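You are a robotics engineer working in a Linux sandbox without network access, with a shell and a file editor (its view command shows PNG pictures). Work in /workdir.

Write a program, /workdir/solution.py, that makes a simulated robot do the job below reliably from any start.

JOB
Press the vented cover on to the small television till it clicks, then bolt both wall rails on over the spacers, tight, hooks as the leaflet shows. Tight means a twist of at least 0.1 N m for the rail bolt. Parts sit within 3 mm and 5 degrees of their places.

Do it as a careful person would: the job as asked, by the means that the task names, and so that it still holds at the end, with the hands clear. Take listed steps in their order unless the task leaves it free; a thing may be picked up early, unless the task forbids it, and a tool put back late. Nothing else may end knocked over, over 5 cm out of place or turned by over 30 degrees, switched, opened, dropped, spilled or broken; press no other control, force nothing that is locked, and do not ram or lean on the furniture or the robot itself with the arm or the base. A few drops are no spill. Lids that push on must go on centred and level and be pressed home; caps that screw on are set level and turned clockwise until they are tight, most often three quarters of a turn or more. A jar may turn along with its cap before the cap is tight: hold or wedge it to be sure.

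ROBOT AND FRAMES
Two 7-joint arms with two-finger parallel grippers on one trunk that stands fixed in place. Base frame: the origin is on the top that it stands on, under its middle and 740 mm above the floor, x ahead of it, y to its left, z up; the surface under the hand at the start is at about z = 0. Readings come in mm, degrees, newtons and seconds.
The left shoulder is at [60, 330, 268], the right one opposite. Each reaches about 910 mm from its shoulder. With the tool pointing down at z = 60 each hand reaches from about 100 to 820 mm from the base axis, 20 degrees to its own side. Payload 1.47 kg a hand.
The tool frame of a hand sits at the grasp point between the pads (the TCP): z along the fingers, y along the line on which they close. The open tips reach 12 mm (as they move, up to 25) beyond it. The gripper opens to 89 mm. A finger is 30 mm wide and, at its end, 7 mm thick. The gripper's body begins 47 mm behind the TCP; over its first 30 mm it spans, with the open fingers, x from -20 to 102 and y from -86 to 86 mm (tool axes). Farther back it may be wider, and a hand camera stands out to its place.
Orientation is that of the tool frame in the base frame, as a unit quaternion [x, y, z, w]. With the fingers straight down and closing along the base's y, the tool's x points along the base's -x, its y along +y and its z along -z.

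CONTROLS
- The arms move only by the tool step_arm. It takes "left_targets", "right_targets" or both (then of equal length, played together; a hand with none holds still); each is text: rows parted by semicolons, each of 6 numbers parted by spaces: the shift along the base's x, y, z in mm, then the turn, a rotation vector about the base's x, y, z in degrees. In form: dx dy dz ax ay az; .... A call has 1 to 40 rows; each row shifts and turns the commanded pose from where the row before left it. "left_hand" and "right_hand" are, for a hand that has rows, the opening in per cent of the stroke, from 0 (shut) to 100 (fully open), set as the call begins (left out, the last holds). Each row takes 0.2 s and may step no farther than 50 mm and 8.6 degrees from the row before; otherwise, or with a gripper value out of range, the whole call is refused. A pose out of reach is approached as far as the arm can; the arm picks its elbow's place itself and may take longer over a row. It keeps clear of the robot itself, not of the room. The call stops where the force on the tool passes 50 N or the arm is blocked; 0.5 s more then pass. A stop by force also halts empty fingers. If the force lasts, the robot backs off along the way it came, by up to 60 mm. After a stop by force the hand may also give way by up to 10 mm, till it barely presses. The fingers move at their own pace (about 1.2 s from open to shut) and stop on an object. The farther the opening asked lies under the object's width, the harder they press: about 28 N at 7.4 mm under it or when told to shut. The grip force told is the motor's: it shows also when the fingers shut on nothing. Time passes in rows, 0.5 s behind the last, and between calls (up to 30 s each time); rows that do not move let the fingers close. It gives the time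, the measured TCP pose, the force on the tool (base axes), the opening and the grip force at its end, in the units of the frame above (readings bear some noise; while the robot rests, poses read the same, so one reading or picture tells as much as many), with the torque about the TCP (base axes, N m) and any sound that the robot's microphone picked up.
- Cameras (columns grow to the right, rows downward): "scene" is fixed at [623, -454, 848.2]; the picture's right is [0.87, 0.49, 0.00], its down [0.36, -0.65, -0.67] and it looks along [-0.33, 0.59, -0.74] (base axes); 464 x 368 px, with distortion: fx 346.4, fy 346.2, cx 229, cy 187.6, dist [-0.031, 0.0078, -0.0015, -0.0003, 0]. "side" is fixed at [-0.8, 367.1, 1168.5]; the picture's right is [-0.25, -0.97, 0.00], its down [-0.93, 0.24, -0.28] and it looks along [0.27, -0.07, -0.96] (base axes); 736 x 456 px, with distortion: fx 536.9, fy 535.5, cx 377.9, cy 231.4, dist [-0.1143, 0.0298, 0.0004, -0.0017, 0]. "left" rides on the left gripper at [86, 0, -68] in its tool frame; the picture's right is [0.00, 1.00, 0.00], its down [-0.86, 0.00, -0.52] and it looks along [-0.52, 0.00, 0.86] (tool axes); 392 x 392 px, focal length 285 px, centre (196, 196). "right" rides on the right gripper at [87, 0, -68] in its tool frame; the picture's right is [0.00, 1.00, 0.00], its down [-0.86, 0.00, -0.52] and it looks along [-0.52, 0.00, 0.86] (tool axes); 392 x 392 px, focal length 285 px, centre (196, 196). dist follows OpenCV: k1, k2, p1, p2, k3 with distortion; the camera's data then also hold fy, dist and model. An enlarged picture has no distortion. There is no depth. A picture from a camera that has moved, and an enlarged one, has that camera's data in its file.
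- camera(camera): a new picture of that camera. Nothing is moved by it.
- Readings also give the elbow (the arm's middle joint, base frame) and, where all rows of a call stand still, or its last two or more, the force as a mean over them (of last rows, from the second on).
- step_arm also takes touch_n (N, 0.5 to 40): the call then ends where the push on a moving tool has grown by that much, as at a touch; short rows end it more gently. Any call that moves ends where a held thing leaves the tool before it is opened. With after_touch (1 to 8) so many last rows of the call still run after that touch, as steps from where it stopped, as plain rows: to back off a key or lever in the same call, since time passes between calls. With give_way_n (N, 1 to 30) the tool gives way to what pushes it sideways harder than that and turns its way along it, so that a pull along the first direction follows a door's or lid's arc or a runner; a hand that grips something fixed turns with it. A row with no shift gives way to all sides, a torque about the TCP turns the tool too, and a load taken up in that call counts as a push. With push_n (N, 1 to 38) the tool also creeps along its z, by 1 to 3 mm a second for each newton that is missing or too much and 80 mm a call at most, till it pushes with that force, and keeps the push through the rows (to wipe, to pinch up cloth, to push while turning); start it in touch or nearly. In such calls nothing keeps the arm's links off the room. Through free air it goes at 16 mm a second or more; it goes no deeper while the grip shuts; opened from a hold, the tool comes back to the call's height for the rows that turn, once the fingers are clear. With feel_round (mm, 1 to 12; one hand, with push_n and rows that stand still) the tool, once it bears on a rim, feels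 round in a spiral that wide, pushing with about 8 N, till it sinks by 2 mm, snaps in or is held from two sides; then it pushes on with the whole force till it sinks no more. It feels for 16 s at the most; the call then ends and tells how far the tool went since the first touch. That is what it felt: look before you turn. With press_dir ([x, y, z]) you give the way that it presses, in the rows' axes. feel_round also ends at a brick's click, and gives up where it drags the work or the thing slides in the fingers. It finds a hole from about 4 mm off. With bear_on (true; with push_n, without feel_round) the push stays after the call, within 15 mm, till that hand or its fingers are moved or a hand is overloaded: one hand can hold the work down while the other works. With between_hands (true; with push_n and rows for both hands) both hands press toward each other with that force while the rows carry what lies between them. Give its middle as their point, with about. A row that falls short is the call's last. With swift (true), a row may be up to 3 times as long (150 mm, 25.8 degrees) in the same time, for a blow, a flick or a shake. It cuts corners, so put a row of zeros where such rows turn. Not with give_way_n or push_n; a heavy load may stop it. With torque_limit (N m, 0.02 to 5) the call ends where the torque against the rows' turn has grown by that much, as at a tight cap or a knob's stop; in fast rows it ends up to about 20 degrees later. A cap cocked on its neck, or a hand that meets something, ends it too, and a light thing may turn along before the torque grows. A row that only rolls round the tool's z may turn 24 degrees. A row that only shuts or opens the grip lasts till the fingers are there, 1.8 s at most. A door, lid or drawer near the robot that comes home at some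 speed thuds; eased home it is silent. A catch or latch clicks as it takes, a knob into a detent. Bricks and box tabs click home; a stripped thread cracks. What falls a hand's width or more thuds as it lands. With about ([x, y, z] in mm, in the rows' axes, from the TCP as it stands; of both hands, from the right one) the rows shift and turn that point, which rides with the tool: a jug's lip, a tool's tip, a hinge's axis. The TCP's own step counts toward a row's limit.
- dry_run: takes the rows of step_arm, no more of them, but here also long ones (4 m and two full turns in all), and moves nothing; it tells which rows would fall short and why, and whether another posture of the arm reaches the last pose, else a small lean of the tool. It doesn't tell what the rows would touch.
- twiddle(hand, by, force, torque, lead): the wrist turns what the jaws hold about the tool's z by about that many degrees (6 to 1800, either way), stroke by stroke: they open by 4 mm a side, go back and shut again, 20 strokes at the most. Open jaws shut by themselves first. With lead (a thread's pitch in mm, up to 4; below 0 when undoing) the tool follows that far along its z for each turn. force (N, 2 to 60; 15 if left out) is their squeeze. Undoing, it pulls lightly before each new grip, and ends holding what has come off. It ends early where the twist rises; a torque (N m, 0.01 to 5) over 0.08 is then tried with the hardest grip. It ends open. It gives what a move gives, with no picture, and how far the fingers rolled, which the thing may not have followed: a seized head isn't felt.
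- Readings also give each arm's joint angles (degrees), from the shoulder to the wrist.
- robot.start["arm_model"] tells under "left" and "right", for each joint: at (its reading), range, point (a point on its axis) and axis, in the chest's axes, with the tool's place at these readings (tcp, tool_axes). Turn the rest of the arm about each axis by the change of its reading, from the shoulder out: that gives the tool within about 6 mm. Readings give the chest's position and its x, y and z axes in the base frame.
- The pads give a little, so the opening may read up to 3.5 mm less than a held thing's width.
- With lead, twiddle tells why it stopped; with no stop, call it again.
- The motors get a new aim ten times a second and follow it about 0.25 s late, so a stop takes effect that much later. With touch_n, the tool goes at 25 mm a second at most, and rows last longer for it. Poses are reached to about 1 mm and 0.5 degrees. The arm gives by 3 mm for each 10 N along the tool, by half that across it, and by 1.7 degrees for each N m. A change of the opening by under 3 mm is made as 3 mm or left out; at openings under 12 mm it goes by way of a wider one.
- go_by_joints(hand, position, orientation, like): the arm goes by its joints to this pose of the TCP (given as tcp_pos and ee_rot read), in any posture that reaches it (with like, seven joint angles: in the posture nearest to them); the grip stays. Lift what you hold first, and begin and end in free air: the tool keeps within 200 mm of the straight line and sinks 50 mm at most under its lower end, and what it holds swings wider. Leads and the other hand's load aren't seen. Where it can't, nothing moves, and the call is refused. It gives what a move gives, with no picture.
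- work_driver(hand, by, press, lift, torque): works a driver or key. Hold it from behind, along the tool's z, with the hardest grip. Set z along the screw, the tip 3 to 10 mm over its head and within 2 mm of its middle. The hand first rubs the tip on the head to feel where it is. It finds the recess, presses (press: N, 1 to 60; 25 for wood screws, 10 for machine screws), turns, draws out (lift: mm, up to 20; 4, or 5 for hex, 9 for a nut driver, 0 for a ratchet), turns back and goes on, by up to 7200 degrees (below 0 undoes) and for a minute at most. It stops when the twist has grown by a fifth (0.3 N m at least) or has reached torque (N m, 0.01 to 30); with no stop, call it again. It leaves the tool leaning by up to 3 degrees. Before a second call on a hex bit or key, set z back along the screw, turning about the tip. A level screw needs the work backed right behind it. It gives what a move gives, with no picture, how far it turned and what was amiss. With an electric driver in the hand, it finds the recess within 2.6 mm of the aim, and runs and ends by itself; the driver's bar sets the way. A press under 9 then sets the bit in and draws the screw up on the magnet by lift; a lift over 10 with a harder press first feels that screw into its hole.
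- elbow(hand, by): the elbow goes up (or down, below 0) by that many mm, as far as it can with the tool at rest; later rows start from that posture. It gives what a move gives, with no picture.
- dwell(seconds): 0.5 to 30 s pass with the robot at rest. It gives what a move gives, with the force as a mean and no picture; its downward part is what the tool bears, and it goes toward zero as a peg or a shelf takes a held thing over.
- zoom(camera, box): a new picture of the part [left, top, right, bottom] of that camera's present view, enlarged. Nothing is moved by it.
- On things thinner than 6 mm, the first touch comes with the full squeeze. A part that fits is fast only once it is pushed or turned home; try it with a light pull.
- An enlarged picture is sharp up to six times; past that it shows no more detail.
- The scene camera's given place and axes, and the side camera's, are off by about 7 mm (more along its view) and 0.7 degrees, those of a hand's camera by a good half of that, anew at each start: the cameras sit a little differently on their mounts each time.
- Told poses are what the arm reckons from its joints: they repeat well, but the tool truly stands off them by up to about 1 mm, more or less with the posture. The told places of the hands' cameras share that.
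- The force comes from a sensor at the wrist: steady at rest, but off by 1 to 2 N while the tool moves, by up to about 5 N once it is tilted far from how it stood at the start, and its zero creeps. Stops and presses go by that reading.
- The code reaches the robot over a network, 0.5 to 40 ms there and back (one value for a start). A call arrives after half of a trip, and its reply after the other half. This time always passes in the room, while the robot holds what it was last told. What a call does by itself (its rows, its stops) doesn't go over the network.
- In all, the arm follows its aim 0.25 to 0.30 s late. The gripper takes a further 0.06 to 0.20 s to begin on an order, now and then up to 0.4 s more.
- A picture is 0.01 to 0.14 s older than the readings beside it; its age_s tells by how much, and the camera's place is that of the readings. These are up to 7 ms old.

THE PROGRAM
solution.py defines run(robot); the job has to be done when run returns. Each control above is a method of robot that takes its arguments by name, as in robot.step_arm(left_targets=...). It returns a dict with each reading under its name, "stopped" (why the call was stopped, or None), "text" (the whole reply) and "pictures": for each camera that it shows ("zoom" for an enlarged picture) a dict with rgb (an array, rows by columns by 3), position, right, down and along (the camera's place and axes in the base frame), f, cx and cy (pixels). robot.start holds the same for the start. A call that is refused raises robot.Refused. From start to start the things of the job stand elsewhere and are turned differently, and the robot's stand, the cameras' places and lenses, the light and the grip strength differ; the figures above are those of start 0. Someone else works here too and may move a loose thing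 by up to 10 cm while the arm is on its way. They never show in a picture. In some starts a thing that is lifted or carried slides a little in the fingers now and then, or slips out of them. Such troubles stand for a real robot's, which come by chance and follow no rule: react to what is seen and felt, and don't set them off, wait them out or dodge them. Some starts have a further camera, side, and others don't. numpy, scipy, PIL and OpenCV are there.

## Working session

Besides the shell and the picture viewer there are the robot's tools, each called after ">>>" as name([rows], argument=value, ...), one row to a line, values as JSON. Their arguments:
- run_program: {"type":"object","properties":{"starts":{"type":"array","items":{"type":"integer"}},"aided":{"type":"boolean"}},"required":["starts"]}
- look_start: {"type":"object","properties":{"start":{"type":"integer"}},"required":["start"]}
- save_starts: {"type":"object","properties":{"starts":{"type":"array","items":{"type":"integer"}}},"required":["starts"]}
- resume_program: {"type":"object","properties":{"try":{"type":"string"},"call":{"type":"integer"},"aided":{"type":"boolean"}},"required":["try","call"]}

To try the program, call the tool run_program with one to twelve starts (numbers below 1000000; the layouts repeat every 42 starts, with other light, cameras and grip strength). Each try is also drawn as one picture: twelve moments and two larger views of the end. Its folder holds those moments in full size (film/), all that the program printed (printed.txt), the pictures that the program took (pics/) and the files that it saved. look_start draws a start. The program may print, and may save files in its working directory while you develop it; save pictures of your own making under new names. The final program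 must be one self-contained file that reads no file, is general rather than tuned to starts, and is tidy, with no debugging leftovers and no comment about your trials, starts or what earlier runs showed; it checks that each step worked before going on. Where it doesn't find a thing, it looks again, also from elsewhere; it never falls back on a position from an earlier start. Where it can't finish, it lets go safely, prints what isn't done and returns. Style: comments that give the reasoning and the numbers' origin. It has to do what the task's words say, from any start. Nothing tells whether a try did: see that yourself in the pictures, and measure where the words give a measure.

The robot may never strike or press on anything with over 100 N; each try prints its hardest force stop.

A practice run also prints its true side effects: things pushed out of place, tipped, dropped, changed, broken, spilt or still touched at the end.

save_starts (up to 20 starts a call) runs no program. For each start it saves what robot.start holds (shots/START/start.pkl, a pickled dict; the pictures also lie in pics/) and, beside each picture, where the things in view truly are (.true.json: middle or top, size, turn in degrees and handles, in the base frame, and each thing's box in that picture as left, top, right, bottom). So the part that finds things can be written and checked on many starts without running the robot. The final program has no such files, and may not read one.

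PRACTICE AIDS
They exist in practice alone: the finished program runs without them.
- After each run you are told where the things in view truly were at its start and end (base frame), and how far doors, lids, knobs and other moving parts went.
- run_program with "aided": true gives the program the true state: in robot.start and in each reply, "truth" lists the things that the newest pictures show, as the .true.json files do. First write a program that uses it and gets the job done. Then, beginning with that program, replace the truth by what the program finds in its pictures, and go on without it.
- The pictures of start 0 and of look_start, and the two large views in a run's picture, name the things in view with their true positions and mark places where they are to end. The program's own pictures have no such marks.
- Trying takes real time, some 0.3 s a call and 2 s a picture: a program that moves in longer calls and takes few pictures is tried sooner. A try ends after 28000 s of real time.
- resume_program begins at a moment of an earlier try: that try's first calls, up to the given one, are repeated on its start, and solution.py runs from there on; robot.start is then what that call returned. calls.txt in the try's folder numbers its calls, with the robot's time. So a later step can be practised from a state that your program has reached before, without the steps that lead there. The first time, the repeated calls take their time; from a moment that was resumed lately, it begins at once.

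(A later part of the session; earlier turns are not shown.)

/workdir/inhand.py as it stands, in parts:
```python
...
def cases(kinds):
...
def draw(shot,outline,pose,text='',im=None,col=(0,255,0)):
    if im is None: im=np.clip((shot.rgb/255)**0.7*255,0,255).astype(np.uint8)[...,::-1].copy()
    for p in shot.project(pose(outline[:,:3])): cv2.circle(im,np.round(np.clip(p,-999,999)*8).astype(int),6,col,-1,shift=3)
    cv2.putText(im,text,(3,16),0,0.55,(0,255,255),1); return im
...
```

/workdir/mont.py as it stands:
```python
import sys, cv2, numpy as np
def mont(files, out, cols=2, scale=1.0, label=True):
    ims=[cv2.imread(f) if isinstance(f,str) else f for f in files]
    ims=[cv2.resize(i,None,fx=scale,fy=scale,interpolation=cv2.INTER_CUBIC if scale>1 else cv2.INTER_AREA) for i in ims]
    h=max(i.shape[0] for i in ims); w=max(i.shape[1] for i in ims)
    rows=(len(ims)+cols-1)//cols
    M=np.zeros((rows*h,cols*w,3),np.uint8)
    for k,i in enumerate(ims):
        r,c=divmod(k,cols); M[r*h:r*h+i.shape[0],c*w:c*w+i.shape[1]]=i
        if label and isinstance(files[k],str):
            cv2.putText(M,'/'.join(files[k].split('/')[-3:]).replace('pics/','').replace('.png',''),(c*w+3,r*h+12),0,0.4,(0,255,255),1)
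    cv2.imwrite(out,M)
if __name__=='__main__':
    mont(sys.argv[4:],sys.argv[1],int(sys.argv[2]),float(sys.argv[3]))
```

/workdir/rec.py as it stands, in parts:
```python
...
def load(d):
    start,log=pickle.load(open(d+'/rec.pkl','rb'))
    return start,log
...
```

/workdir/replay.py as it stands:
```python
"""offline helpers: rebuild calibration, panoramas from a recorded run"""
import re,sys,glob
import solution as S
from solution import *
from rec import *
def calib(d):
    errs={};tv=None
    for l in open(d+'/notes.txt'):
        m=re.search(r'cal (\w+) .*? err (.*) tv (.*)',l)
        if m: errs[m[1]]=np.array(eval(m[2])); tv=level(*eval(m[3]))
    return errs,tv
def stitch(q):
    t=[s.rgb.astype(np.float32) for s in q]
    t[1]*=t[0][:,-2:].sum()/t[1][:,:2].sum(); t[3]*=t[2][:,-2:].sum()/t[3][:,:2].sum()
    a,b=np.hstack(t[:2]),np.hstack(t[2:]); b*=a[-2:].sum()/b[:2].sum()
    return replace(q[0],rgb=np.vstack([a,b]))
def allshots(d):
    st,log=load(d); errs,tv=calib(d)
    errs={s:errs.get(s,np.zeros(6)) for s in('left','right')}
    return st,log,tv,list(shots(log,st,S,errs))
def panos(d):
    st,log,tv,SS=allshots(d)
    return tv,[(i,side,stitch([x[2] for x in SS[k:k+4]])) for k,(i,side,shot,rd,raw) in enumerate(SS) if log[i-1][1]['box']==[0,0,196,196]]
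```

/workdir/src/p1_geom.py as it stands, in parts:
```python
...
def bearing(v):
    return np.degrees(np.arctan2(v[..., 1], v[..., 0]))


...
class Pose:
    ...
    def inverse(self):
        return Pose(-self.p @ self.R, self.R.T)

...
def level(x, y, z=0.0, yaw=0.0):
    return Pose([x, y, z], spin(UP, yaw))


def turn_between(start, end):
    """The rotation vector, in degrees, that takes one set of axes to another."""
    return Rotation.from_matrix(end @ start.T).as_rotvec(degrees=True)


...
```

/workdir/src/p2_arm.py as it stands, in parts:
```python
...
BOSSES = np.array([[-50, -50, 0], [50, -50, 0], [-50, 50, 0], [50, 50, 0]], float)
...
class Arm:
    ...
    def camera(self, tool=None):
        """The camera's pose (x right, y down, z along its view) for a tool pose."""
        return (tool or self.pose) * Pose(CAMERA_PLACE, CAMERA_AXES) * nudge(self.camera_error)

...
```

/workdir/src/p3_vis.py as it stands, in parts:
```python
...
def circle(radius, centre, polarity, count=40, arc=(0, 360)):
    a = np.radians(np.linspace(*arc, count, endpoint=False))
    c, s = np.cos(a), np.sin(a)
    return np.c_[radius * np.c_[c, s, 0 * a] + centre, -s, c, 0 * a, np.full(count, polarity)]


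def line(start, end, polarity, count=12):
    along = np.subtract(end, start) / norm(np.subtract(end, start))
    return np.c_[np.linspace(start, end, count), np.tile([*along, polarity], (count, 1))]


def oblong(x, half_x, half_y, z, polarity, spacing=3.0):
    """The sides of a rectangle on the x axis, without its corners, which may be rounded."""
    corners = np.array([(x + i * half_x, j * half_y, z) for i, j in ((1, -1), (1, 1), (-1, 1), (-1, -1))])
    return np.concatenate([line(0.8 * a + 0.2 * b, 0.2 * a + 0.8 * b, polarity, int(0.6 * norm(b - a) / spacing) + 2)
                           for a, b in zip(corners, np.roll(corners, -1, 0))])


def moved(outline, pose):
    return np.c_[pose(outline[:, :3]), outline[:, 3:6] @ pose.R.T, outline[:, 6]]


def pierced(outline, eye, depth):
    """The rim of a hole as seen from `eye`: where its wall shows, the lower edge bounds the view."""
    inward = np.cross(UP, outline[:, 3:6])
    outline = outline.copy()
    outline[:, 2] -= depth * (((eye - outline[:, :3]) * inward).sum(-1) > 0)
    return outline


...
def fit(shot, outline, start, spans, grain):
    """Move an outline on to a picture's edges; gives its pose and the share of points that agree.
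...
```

View /workdir/v/a.png

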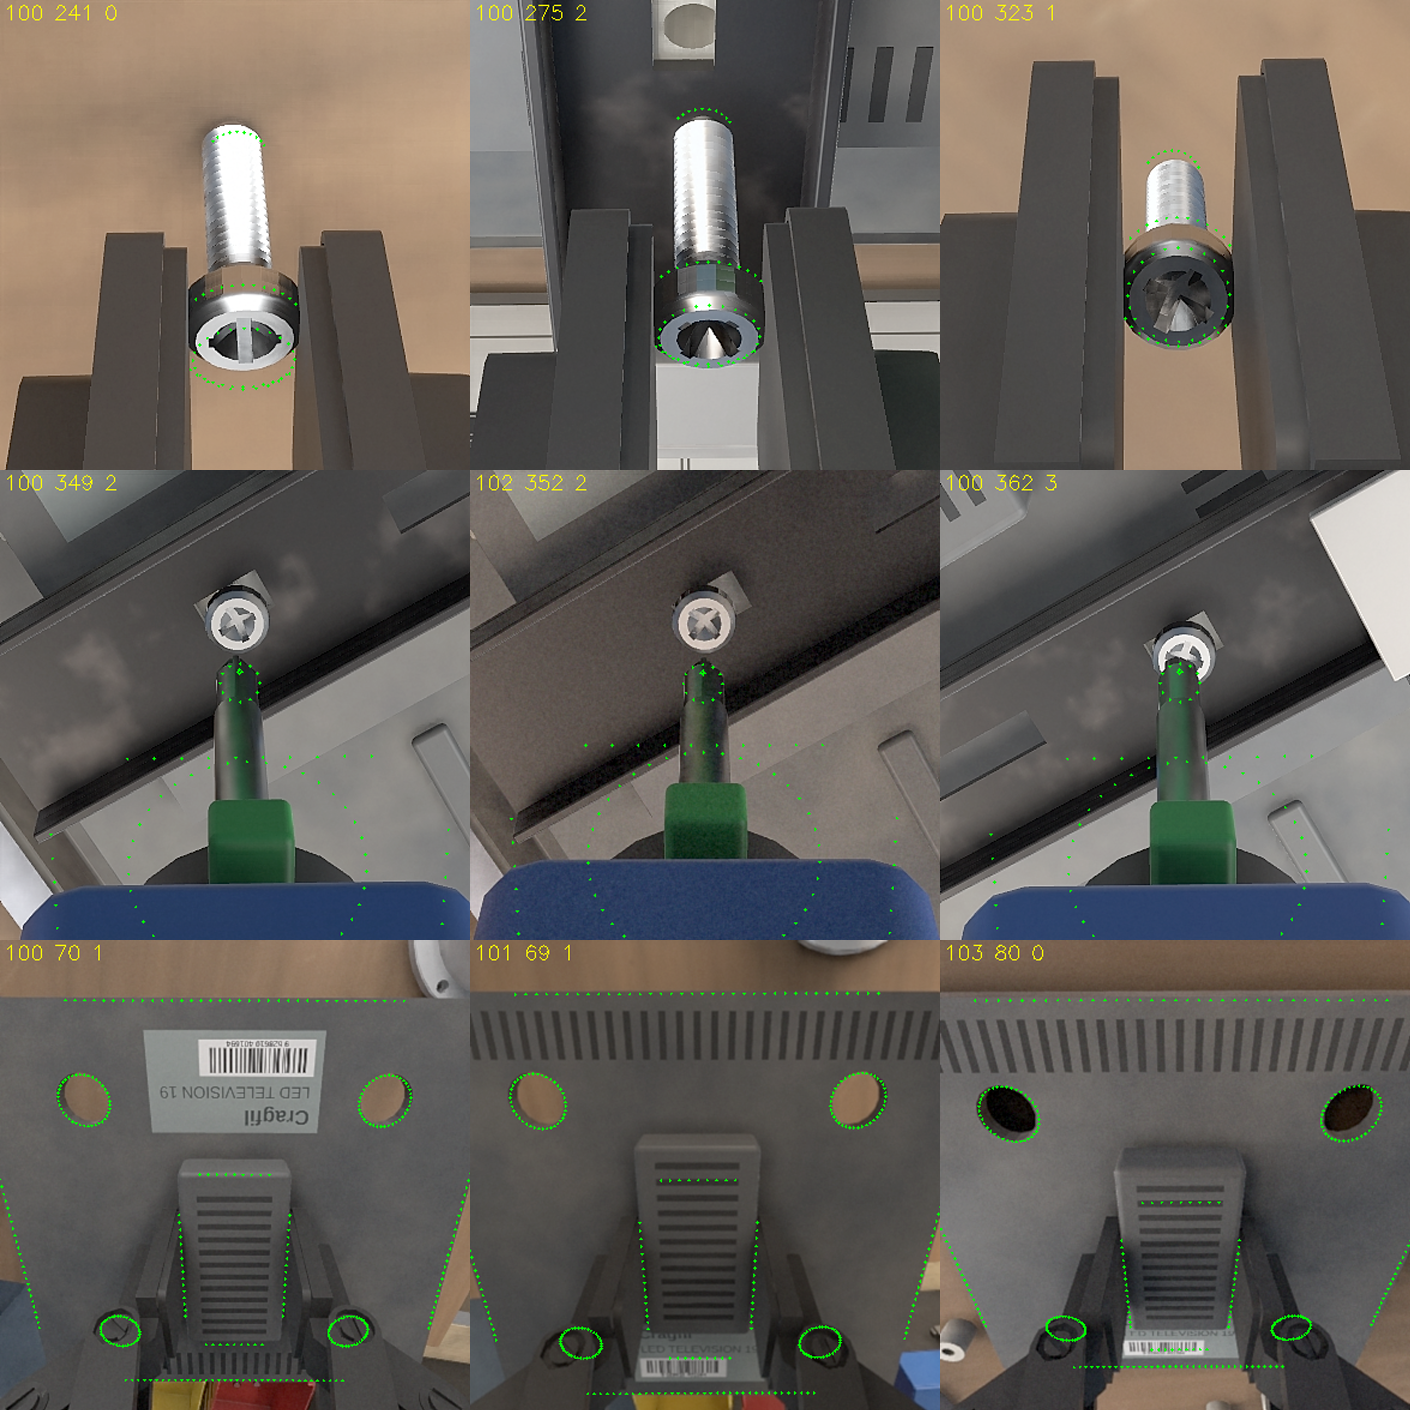

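```bash
cd /workdir; cat > /tmp/d.py <<'E'
import sys; sys.path.insert(0,'/workdir')
from inhand import *
from mont import mont
import time
C=pickle.load(open('/tmp/cases.pkl','rb'))
def outline(kind,eye):
    a=bearing(eye)
    if kind=='spacer': return np.r_[circle(8,[0,0,14],0,14,(a-60,a+60)),circle(8,[0,0,14],0,18,(a+120,a+240)),circle(3.2,[0,0,14],0,20),circle(8,[0,0,0],0,18,(a-60,a+60))]
    if kind=='bolt': return np.r_[circle(5.5,[0,0,22],0,12,(a-60,a+60)),circle(4.4,[0,0,26],0,24),circle(2.9,[0,0,0.5],0,20,(a-80,a+80)),line([3*np.sin(np.radians(a)),-3*np.cos(np.radians(a)),2],[3*np.sin(np.radians(a)),-3*np.cos(np.radians(a)),12],0,5)]
    if kind=='cover': return np.concatenate([pierced(circle(8.5,b+[0,0,23],0,24),eye,2) for b in BOSSES]+[oblong(0,80,85,23,0,5)])
    if kind=='rail': return np.r_[pierced(np.concatenate([oblong(x,h,3.7,2,0,1.5*h/6) for x,h in((-50,6),(0,20),(50,6))]),eye,2),oblong(90,10,15,26,1)]
    if kind=='driver': return np.r_[moved(line([21,-13,114.5],[21,13,114.5],0,16),level(0,0,0,90*round(a/90))),circle(3,[0,0,4],-1,12,(a-70,a+70))]
SP={'spacer':([3,.7,10,0,10,0],.5),'bolt':([3,.7,10,0,12,0],.5),'cover':([4,1,12,0,8,0],1.5),'rail':([4,1,12,0,8,0],1.2),'driver':([0,.7,12,0,1,0],.7)}
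kind=sys.argv[1]; ims=[]; last=None;t0=time.time(); cs=[c for c in C if c[2]==kind]
for r,i,_,n,shot,opts,l in cs:
    best=None
    for g in (opts[:1] if kind in('spacer','bolt','driver') else opts):
        pad=Pose([0,0,18]); O=outline(kind,(shot.tool*g).inverse()(shot.camera.p)); O=moved(O,pad.inverse()*g)
        pose,ag=fit(shot,O,shot.tool*pad,*SP[kind]); d=(shot.tool*pad).inverse()*pose
        if best is None or ag>best[0]: best=(ag,d,O,pose)
    ag,d,O,pose=best
    print(f"\n{r}" if n==0 and (kind not in('spacer','bolt') or r!=last) else '|' if n==0 else '',f"({d.p[0]:.1f} {d.p[2]:.1f} {turn_between(np.eye(3),d.R)[1]:.1f}° {ag:.2f})",end=''); last=r
    ims.append((ag,draw(shot,O,pose,f'{r} {i} {n}')))
print('\n',(time.time()-t0)/len(cs))
mont([im for _,im in sorted(ims,key=lambda a:a[0])[:4]],f'v/{kind}.png',4,0.85)
E
for k in spacer bolt cover rail driver; do python3 /tmp/d.py $k; done; python3 mont.py v/a.png 1 1 v/spacer.png v/bolt.png v/cover.png v/rail.png v/driver.png
```

```text
100 (0.6 -0.0 -0.1° 0.86) (0.6 -0.0 -0.0° 0.90) (0.8 -0.2 -0.2° 0.93)| (0.5 -0.7 0.0° 0.99) (0.4 -0.6 -0.0° 0.96) (0.6 -0.9 -0.0° 0.87)| (1.2 -0.3 0.1° 0.90) (1.1 -0.2 0.1° 0.87) (1.3 -0.4 0.1° 0.89)| (0.4 -0.4 0.2° 0.86) (0.4 -0.5 0.3° 0.81) (0.6 -0.7 0.3° 0.90)
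101 (0.7 -0.3 0.0° 0.99) (0.6 -0.3 0.0° 0.99) (0.6 -0.2 0.3° 0.83)| (0.7 -0.9 0.2° 0.91) (0.6 -0.8 0.3° 0.94) (0.7 -1.0 0.1° 0.90)| (0.8 -1.0 -0.4° 0.84) (0.8 -1.1 0.1° 0.89) (1.0 -1.3 0.0° 0.96)| (0.5 -0.8 -0.1° 0.80) (0.4 -0.7 0.1° 0.81) (0.4 -0.7 0.2° 0.83)
102 (0.4 -0.2 -0.1° 0.89) (0.4 -0.3 0.1° 0.89) (0.7 -0.6 0.0° 0.89)| (0.6 -0.3 -0.2° 0.99) (0.5 -0.2 -0.2° 0.97) (0.5 -0.1 -0.0° 0.83)| (1.2 -0.2 -0.1° 0.84) (1.2 -0.3 0.0° 0.86) (1.2 -0.3 0.1° 0.87)| (1.0 -0.4 -0.2° 0.89) (1.1 -0.4 -0.2° 0.90) (1.1 -0.5 -0.1° 0.87)
103 (0.2 -0.9 -0.0° 0.91) (0.2 -1.0 0.0° 0.93) (0.1 -0.8 -0.1° 0.90)| (0.4 -0.7 0.2° 0.87) (0.4 -0.7 0.1° 0.86) (0.5 -0.8 -0.1° 0.91)| (0.0 -0.9 -0.2° 0.86) (0.1 -0.9 -0.1° 0.84) (0.2 -1.1 -0.4° 0.86)| (0.8 -1.4 -0.3° 0.86) (0.7 -1.2 -0.1° 0.86)
104 (1.1 -1.4 0.1° 0.90) (1.1 -1.4 0.1° 0.86)
106 (0.7 0.2 -0.1° 0.96) (0.6 0.2 0.0° 0.96) (0.8 0.1 -0.1° 0.94)| (0.4 -0.2 -0.1° 0.86) (0.4 -0.2 0.0° 0.87) (0.5 -0.5 -0.3° 0.93)| (0.9 -0.9 0.1° 0.99) (0.9 -0.9 -0.0° 0.97) (0.8 -0.9 -0.1° 0.96)| (-0.3 -0.1 0.2° 0.96) (-0.3 -0.1 0.2° 0.93) (-0.3 -0.2 -0.0° 0.94)
107 (0.6 -1.1 0.0° 0.93) (0.6 -1.1 0.2° 0.87) (0.6 -1.1 0.3° 0.84)| (0.0 -0.6 0.0° 0.97) (0.1 -0.6 0.1° 0.90) (0.1 -0.7 0.1° 0.89)| (0.9 0.1 0.3° 0.96) (1.0 0.0 0.3° 0.96) (0.9 0.1 0.3° 0.94)
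 0.39488862923213414

100 (0.6 1.8 -1.7° 0.72) (0.8 1.7 -1.9° 0.67) (0.5 1.9 -1.2° 0.74)| (-5.8 6.4 1.7° 0.82) (-0.9 0.6 -0.9° 0.98) (-1.0 0.7 -0.7° 0.90)| (-0.7 0.9 -0.2° 1.00) (-0.7 0.9 -0.2° 0.95) (2.1 -1.8 -0.7° 0.85)| (-1.4 0.6 -0.1° 0.90) (-1.3 0.5 -0.3° 0.80) (2.4 -3.0 -0.9° 0.85)
102 (0.3 0.1 -0.5° 0.89) (0.7 -0.5 -0.7° 0.95) (0.2 0.2 -0.4° 0.87)| (0.0 0.2 -1.1° 0.79) (-0.5 0.8 -1.0° 0.82) (-1.2 1.5 -0.8° 0.98)| (1.1 0.0 -0.8° 0.97) (0.4 0.9 -0.6° 0.93) (1.0 0.1 -0.8° 1.00)| (-0.9 0.7 -0.8° 0.93) (-0.8 0.7 -0.7° 0.93) (-0.6 0.5 -0.6° 0.93)
107 (-0.1 1.2 -0.5° 0.98) (0.2 0.7 -0.5° 0.98) (0.2 0.7 -0.5° 1.00)| (-1.5 0.7 -0.2° 0.92) (-1.2 0.3 -0.2° 0.95) (3.0 -4.1 -0.8° 0.82)| (0.3 0.4 -0.9° 0.98) (0.2 0.5 -0.9° 0.97) (0.3 0.4 -0.8° 0.97)
 0.5682180072322036

100 (0.9 -1.3 0.2° 0.76) (0.9 -1.1 0.0° 0.74) (0.9 -1.2 0.1° 0.77) (0.9 -1.3 0.2° 0.77)
101 (0.6 -1.7 0.6° 0.78) (0.6 -1.1 0.1° 0.66) (0.5 -1.5 0.4° 0.66) (0.5 -1.5 0.5° 0.67)
102 (0.3 -1.3 0.2° 0.61) (0.3 -1.3 0.2° 0.53) (0.6 -6.7 -5.8° 0.53) (0.4 -1.3 0.2° 0.55)
103 (1.9 -1.7 -0.1° 0.60) (0.8 -2.0 0.5° 0.72) (0.9 -2.1 0.5° 0.66) (1.7 -2.1 0.2° 0.55)
104 (0.8 -1.3 0.0° 0.65) (0.7 -1.6 4.1° 0.47) (-1.8 -7.6 -4.3° 0.44) (-0.2 1.7 3.2° 0.47)
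106 (0.8 -0.9 0.2° 0.74) (0.4 -0.8 0.3° 0.72) (0.6 4.5 -0.4° 0.69) (0.6 4.4 -0.1° 0.70)
107 (3.0 -1.2 -0.8° 0.59) (1.1 -1.7 0.3° 0.70) (1.0 -1.9 0.4° 0.73) (1.0 -1.9 0.3° 0.69)
 0.46537419727870394

100 (-0.0 -0.2 -0.0° 0.99) (0.4 -0.9 0.7° 0.96) (0.2 -0.5 0.2° 1.00) (2.0 -5.0 3.1° 0.84)
100 (-0.4 0.4 -0.2° 1.00) (-0.9 0.8 -1.4° 0.93) (-0.5 0.4 -0.2° 1.00) (-0.4 0.2 -0.1° 0.86)
102 (-0.1 -0.5 -1.3° 0.91) (-0.2 0.2 -0.1° 1.00) (-0.2 -0.4 0.1° 0.99) (-0.2 -1.5 -0.5° 0.84)
102 (-0.3 -0.9 0.4° 0.98) (-0.3 -0.7 0.1° 1.00) (-0.3 -1.1 1.0° 1.00) (-0.1 -2.5 -1.2° 0.86)
106 (-0.3 0.2 -0.2° 0.99) (-0.0 -0.1 -0.1° 1.00) (-0.2 0.1 -0.1° 0.99) (-13.2 36.3 -3.3° 0.75)
107 (0.2 -1.2 -0.1° 1.00) (0.0 -1.4 -1.4° 0.94) (0.2 -1.2 -0.1° 1.00) (-0.0 -2.6 -1.0° 0.85)
107 (0.3 -0.2 -1.3° 0.84) (0.1 -0.3 0.5° 1.00) (-0.5 0.5 -0.0° 0.97) (-0.5 -0.2 -0.9° 0.94)
 1.8387906210763114

100 (0.0 -0.5 -0.0° 0.57) (0.0 -0.9 0.3° 0.96) (0.0 -1.8 1.0° 0.82) (0.0 -1.3 0.4° 0.96) (0.0 -1.1 0.3° 0.89) (0.0 -1.4 0.5° 0.96) (-0.0 -1.8 0.6° 0.96)
102 (0.0 -0.2 -0.0° 0.57) (0.0 -0.5 0.1° 0.96) (-0.0 -0.7 0.2° 0.93) (-0.0 -1.0 0.3° 0.96) (0.0 -1.6 0.7° 0.79) (0.0 -0.9 0.4° 0.96) (0.0 -1.0 0.4° 0.96)
 0.01988480772290911
```

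View /workdir/v/a.png

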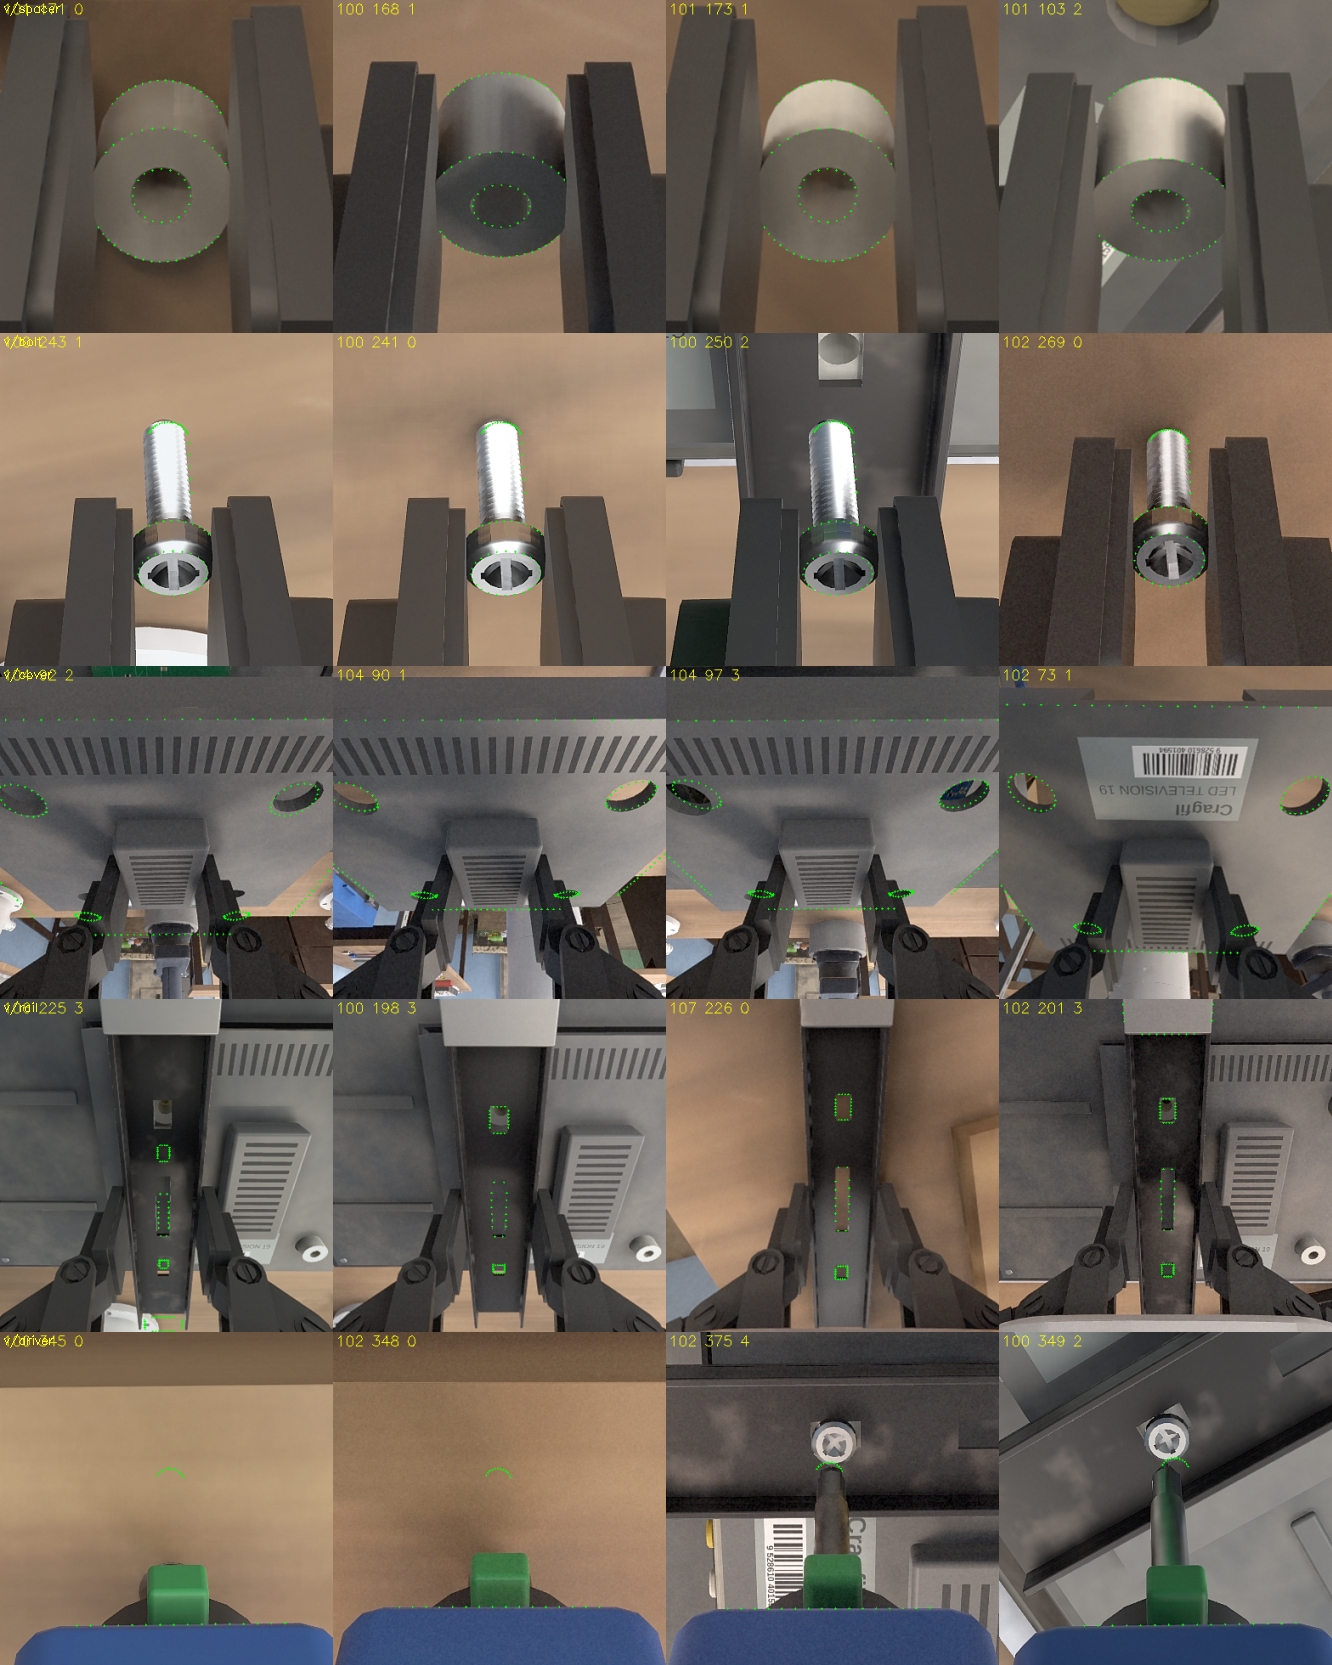

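```bash
cd /workdir && ls && wc -l src/*.py && cat build.sh && cat src/p0_head.py src/p1_geom.py
```

```text
build.sh
inhand.py
kin.py
lib0.py
log.py
mont.py
pics
rec.py
replay.py
runs
shots
showlog.py
solution.py
src
start0
surv.py
truths.py
v
vis.py
   45 src/dev.py
   25 src/p0_head.py
  211 src/p1_geom.py
  322 src/p2_arm.py
  218 src/p3_vis.py
  204 src/p4_bench.py
  507 src/p5_job.py
   45 src/x_collect.py
   21 src/x_dry.py
 1598 total
#!/bin/bash
# build.sh [extra files]: concatenates the parts into solution.py
cd /workdir/src; cat p0_head.py p1_geom.py p2_arm.py p3_vis.py p4_bench.py "$@" > ../solution.py; cd ..; python3 -c "import solution" && wc -l solution.py
"""Fit the vented cover, four spacers, two wall rails and four bolts to a small television.

The order is the leaflet's: cover (pressed till it snaps), spacers, rails with their hooks toward
the top of the set, bolts, and last the electric driver, which then goes back into its block.

All is found with the two hand cameras, which are first calibrated on the television's four brass
bosses. Each part is measured before it is gripped, again in the fingers, and again where it ends.

Units are mm, degrees and newtons. Sizes of parts and furniture were measured in camera pictures;
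those of the hand and its limits come from the robot's description.
"""
from dataclasses import dataclass, field, replace

import cv2
import numpy as np
from scipy import ndimage
from scipy.optimize import least_squares
from scipy.sparse.csgraph import dijkstra
from scipy.spatial.transform import Rotation


class Trouble(Exception):
    """A step did not work; the caller may try it another way."""


# ------------------------------------------------------------------------------------ geometry

UP = np.array([0.0, 0.0, 1.0])


def norm(v):
    return np.linalg.norm(v, axis=-1)


def wrap(degrees, period=360.0):
    return (degrees + period / 2) % period - period / 2


def bearing(v):
    return np.degrees(np.arctan2(v[..., 1], v[..., 0]))


def spin(axis, degrees):
    """Rotation matrices about a unit axis, one for each angle."""
    k = np.cross(np.eye(3), axis)
    a = np.radians(np.asarray(degrees, float))[..., None, None]
    return np.eye(3) + np.sin(a) * k + (1 - np.cos(a)) * (k @ k)


def down(yaw, pitch=0.0):
    """Tool axes with the fingers down and the camera looking toward `yaw`.

    The fingers always close level. A positive pitch raises the camera over them.
    """
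    return spin(UP, yaw) @ spin([0, 1, 0], pitch) @ np.diag([-1.0, 1.0, -1.0])


def grid(*axes):
    """All combinations of the given values, one column for each axis."""
    return [a.ravel() for a in np.meshgrid(*axes, indexing="ij")]


@dataclass
class Pose:
    p: np.ndarray
    R: np.ndarray = field(default_factory=lambda: np.eye(3))

    def __post_init__(self):
        self.p = np.array(self.p, float)

    def __call__(self, points):
        return np.asarray(points, float) @ self.R.T + self.p

    def __mul__(self, other):
        return Pose(self(other.p), self.R @ other.R)

    def inverse(self):
        return Pose(-self.p @ self.R, self.R.T)

    def shifted(self, by):
        return Pose(self.p + by, self.R)

    @property
    def yaw(self):
        return float(bearing(self.R[:, 0]))

    @property
    def tilt(self):
        return float(np.degrees(np.arccos(np.clip(self.R[2, 2], -1, 1))))


def nudge(v):
    """A pose from a shift and a rotation vector in degrees."""
    return Pose(v[:3], Rotation.from_rotvec(np.transpose(v[3:6]), degrees=True).as_matrix())


def level(x, y, z=0.0, yaw=0.0):
    return Pose([x, y, z], spin(UP, yaw))


def turn_between(start, end):
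    """The rotation vector, in degrees, that takes one set of axes to another."""
    return Rotation.from_matrix(end @ start.T).as_rotvec(degrees=True)


# ---------------------------------------------------------------------------- arm and hand model

STROKE = 88.8
CAMERA_PLACE = np.array([86.7, 0.0, -68.2])
CAMERA_AXES = np.array([[0, 1, 0], [-0.856, 0, -0.517], [-0.517, 0, 0.856]]).T
WRIST_REACH = 645.0     # shoulder to wrist is 649 with the elbow straight, where control is poor
JOINT_MARGIN = 4.0


def finger_reach(opening):
    """How far the tips stand beyond the TCP: 12 open, 25 shut, as they swing on 55 mm links."""
    return np.sqrt(55.0**2 - (35.5 - (STROKE - opening) / 2) ** 2) - 30.0


def hand_balls(opening):
    """The hand as balls (x, y, z, radius) in the tool frame; the first 32 are the fingers."""
    tip, half = finger_reach(opening), opening / 2
    balls = [(x, s * (half + 3.5), tip - back, 3.5)
             for s in (-1, 1) for back in (3.5, 10) for x in np.linspace(-11.5, 11.5, 5)]
    balls += [(x, s * (half + 6), tip - back, 6.5)
              for s in (-1, 1) for back in (19, 31) for x in (-9, 0, 9)]
    for s in (-1, 1):
        balls += [(0, s * (half + 10), tip - 48, 16), (0, s * (half + 22), -48, 20),
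                  (0, s * 18, -85, 40), (0, s * 18, -120, 40)]
    balls += [(-25, 0, -105, 28), (*CAMERA_PLACE, 24), (58, 0, -100, 20),
              (0, 0, -170, 50), (0, 0, -215, 55)]
    return np.array(balls)


class Chain:
    """Kinematics of one arm, for many postures at once."""

    def __init__(self, start, side):
        model = start["arm_model"][side]
        chest = Pose(start["chest position"], np.array(start["chest axes"]).T)
        self.zero = np.array(model["at"])
        self.low, self.high = np.array(model["range"]).T
        self.low[1] = -75.0     # leaning back farther folds the hand on to the shoulder
        self.points = chest(model["point"])
        self.axes = np.array(model["axis"]) @ chest.R.T
        self.axes /= norm(self.axes)[:, None]
        self.tool = chest * Pose(model["tcp"], np.array(model["tool_axes"]).T)
        self.shoulder = self.points[1]

    def forward(self, q):
        """Tool places and axes, and each joint's point and axis."""
        q = np.atleast_2d(q)
        R, t = np.tile(np.eye(3), (len(q), 1, 1)), np.zeros((len(q), 3))
        points, axes = [], []
        for i in range(7):
            points.append(R @ self.points[i] + t)
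            axes.append(R @ self.axes[i])
            R = R @ spin(self.axes[i], q[:, i] - self.zero[i])
            t = points[i] - R @ self.points[i]
        return R @ self.tool.p + t, R @ self.tool.R, np.stack(points, 1), np.stack(axes, 1)

    def pose(self, q):
        p, R, _, _ = self.forward(q)
        return Pose(p[0], R[0])

    def solve(self, p, R, q, rounds=25):
        """Damped least squares from q, the way the arm's own controller moves; (q, reached)."""
        q = np.array(np.atleast_2d(q))
        low, high = self.low + JOINT_MARGIN, self.high - JOINT_MARGIN
        free = np.ones_like(q)
        for _ in range(rounds):
            tcp, axes, points, joints = self.forward(q)
            # 200 mm for a radian weighs a turn like the shift that it gives the wrist.
            miss = np.c_[p - tcp, 100 * np.cross(axes, R, axis=-2).sum(-1)]
            if norm(miss).max() < 0.05:
                break
            J = np.concatenate([np.cross(joints, tcp[:, None] - points), 200 * joints], -1)
            push = np.linalg.solve((J * free[..., None]).mT @ J + 60 * np.eye(6), miss[..., None])
            wish = np.degrees(J @ push)[..., 0]
            step = wish * free
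            q = np.clip(q + step * (20 / np.maximum(20, abs(step).max(1)))[:, None], low, high)
            free = np.where((q <= low) & (wish < 0) | (q >= high) & (wish > 0), 0.0, 1.0)
        facing = (axes * R).sum((-1, -2)) > 2.9
        return q, (norm(miss) < 0.5) & facing & (norm(points[:, 4] - self.shoulder) < WRIST_REACH)

    def postures(self, p, R, swivel=0.0):
        """Solve from a plain elbow-up posture that faces each target, the elbow swung aside."""
        q = np.tile([0.0, -10.0, swivel, 120.0, 0.0, 70.0, 0.0], (len(p), 1))
        wrist = p - 150 * R[..., 2]
        ahead = self.forward(q[0])[0][0] - self.shoulder
        q[:, 0] = wrap(bearing(wrist - self.shoulder) - bearing(ahead)) * self.axes[0, 2]
        _, axes, _, joints = self.forward(q)
        roll = np.arctan2((np.cross(axes[..., 1], R[..., 1]) * joints[:, 6]).sum(-1),
                          (axes[..., 1] * R[..., 1]).sum(-1))
        q[:, 6] = np.degrees(roll)
        return self.solve(p, R, q)

    def strain(self, q):
        """A cost that grows near the joints' ends, with a twisted arm and at full stretch."""
        room = np.minimum(q - self.low, self.high - q)
        stretch = norm(self.forward(q)[2][:, 4] - self.shoulder)
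        return ((np.maximum(0, 18 - room) ** 2).sum(-1) / 100 + abs(q[:, [2, 4]]).sum(-1) / 80
                + np.maximum(0, stretch - WRIST_REACH + 30) / 15)

    def balls(self, q, hand):
        """Centres and radii of the balls that stand for the hand and, last six, the links."""
        tcp, axes, points, _ = self.forward(q)
        shoulder, elbow, wrist = points[:, 1], points[:, 3], points[:, 4]
        links = [(2 * shoulder + elbow) / 3, (shoulder + 2 * elbow) / 3, elbow,
                 (2 * elbow + wrist) / 3, (elbow + 2 * wrist) / 3, wrist]
        centres = np.concatenate([hand[:, :3] @ axes.mT + tcp[:, None], np.stack(links, 1)], 1)
        return centres, np.r_[hand[:, 3], 80, 80, 115, 75, 70, 90]


def prism(centre, yaw, half_x, half_y, top, rounding=0.0):
    """An obstacle that stands on the table: a box, or with `rounding` a cylinder."""
    return [centre[0], centre[1], yaw, half_x, half_y, rounding, top]


def prism_gaps(points, prisms):
    """The distance from each point to the nearest prism, negative inside."""
    x, y, yaw, half_x, half_y, rounding, top = np.array(prisms, np.float32).T
    px, py, pz = np.moveaxis(points.astype(np.float32), -1, 0)[..., None]
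    c, s = np.cos(np.radians(yaw)), np.sin(np.radians(yaw))
    u = abs((px - x) * c + (py - y) * s) - half_x
    v = abs((py - y) * c - (px - x) * s) - half_y
    aside = np.hypot(np.maximum(u, 0), np.maximum(v, 0)) + np.minimum(np.maximum(u, v), 0) - rounding
    above = pz - top
    outside = np.hypot(np.maximum(aside, 0), np.maximum(above, 0))
    return (outside + np.minimum(np.maximum(aside, above), 0)).min(-1)


def ball_gaps(points, balls):
    return (norm(points[..., None, :] - balls[:, :3]) - balls[:, 3]).min(-1)
```

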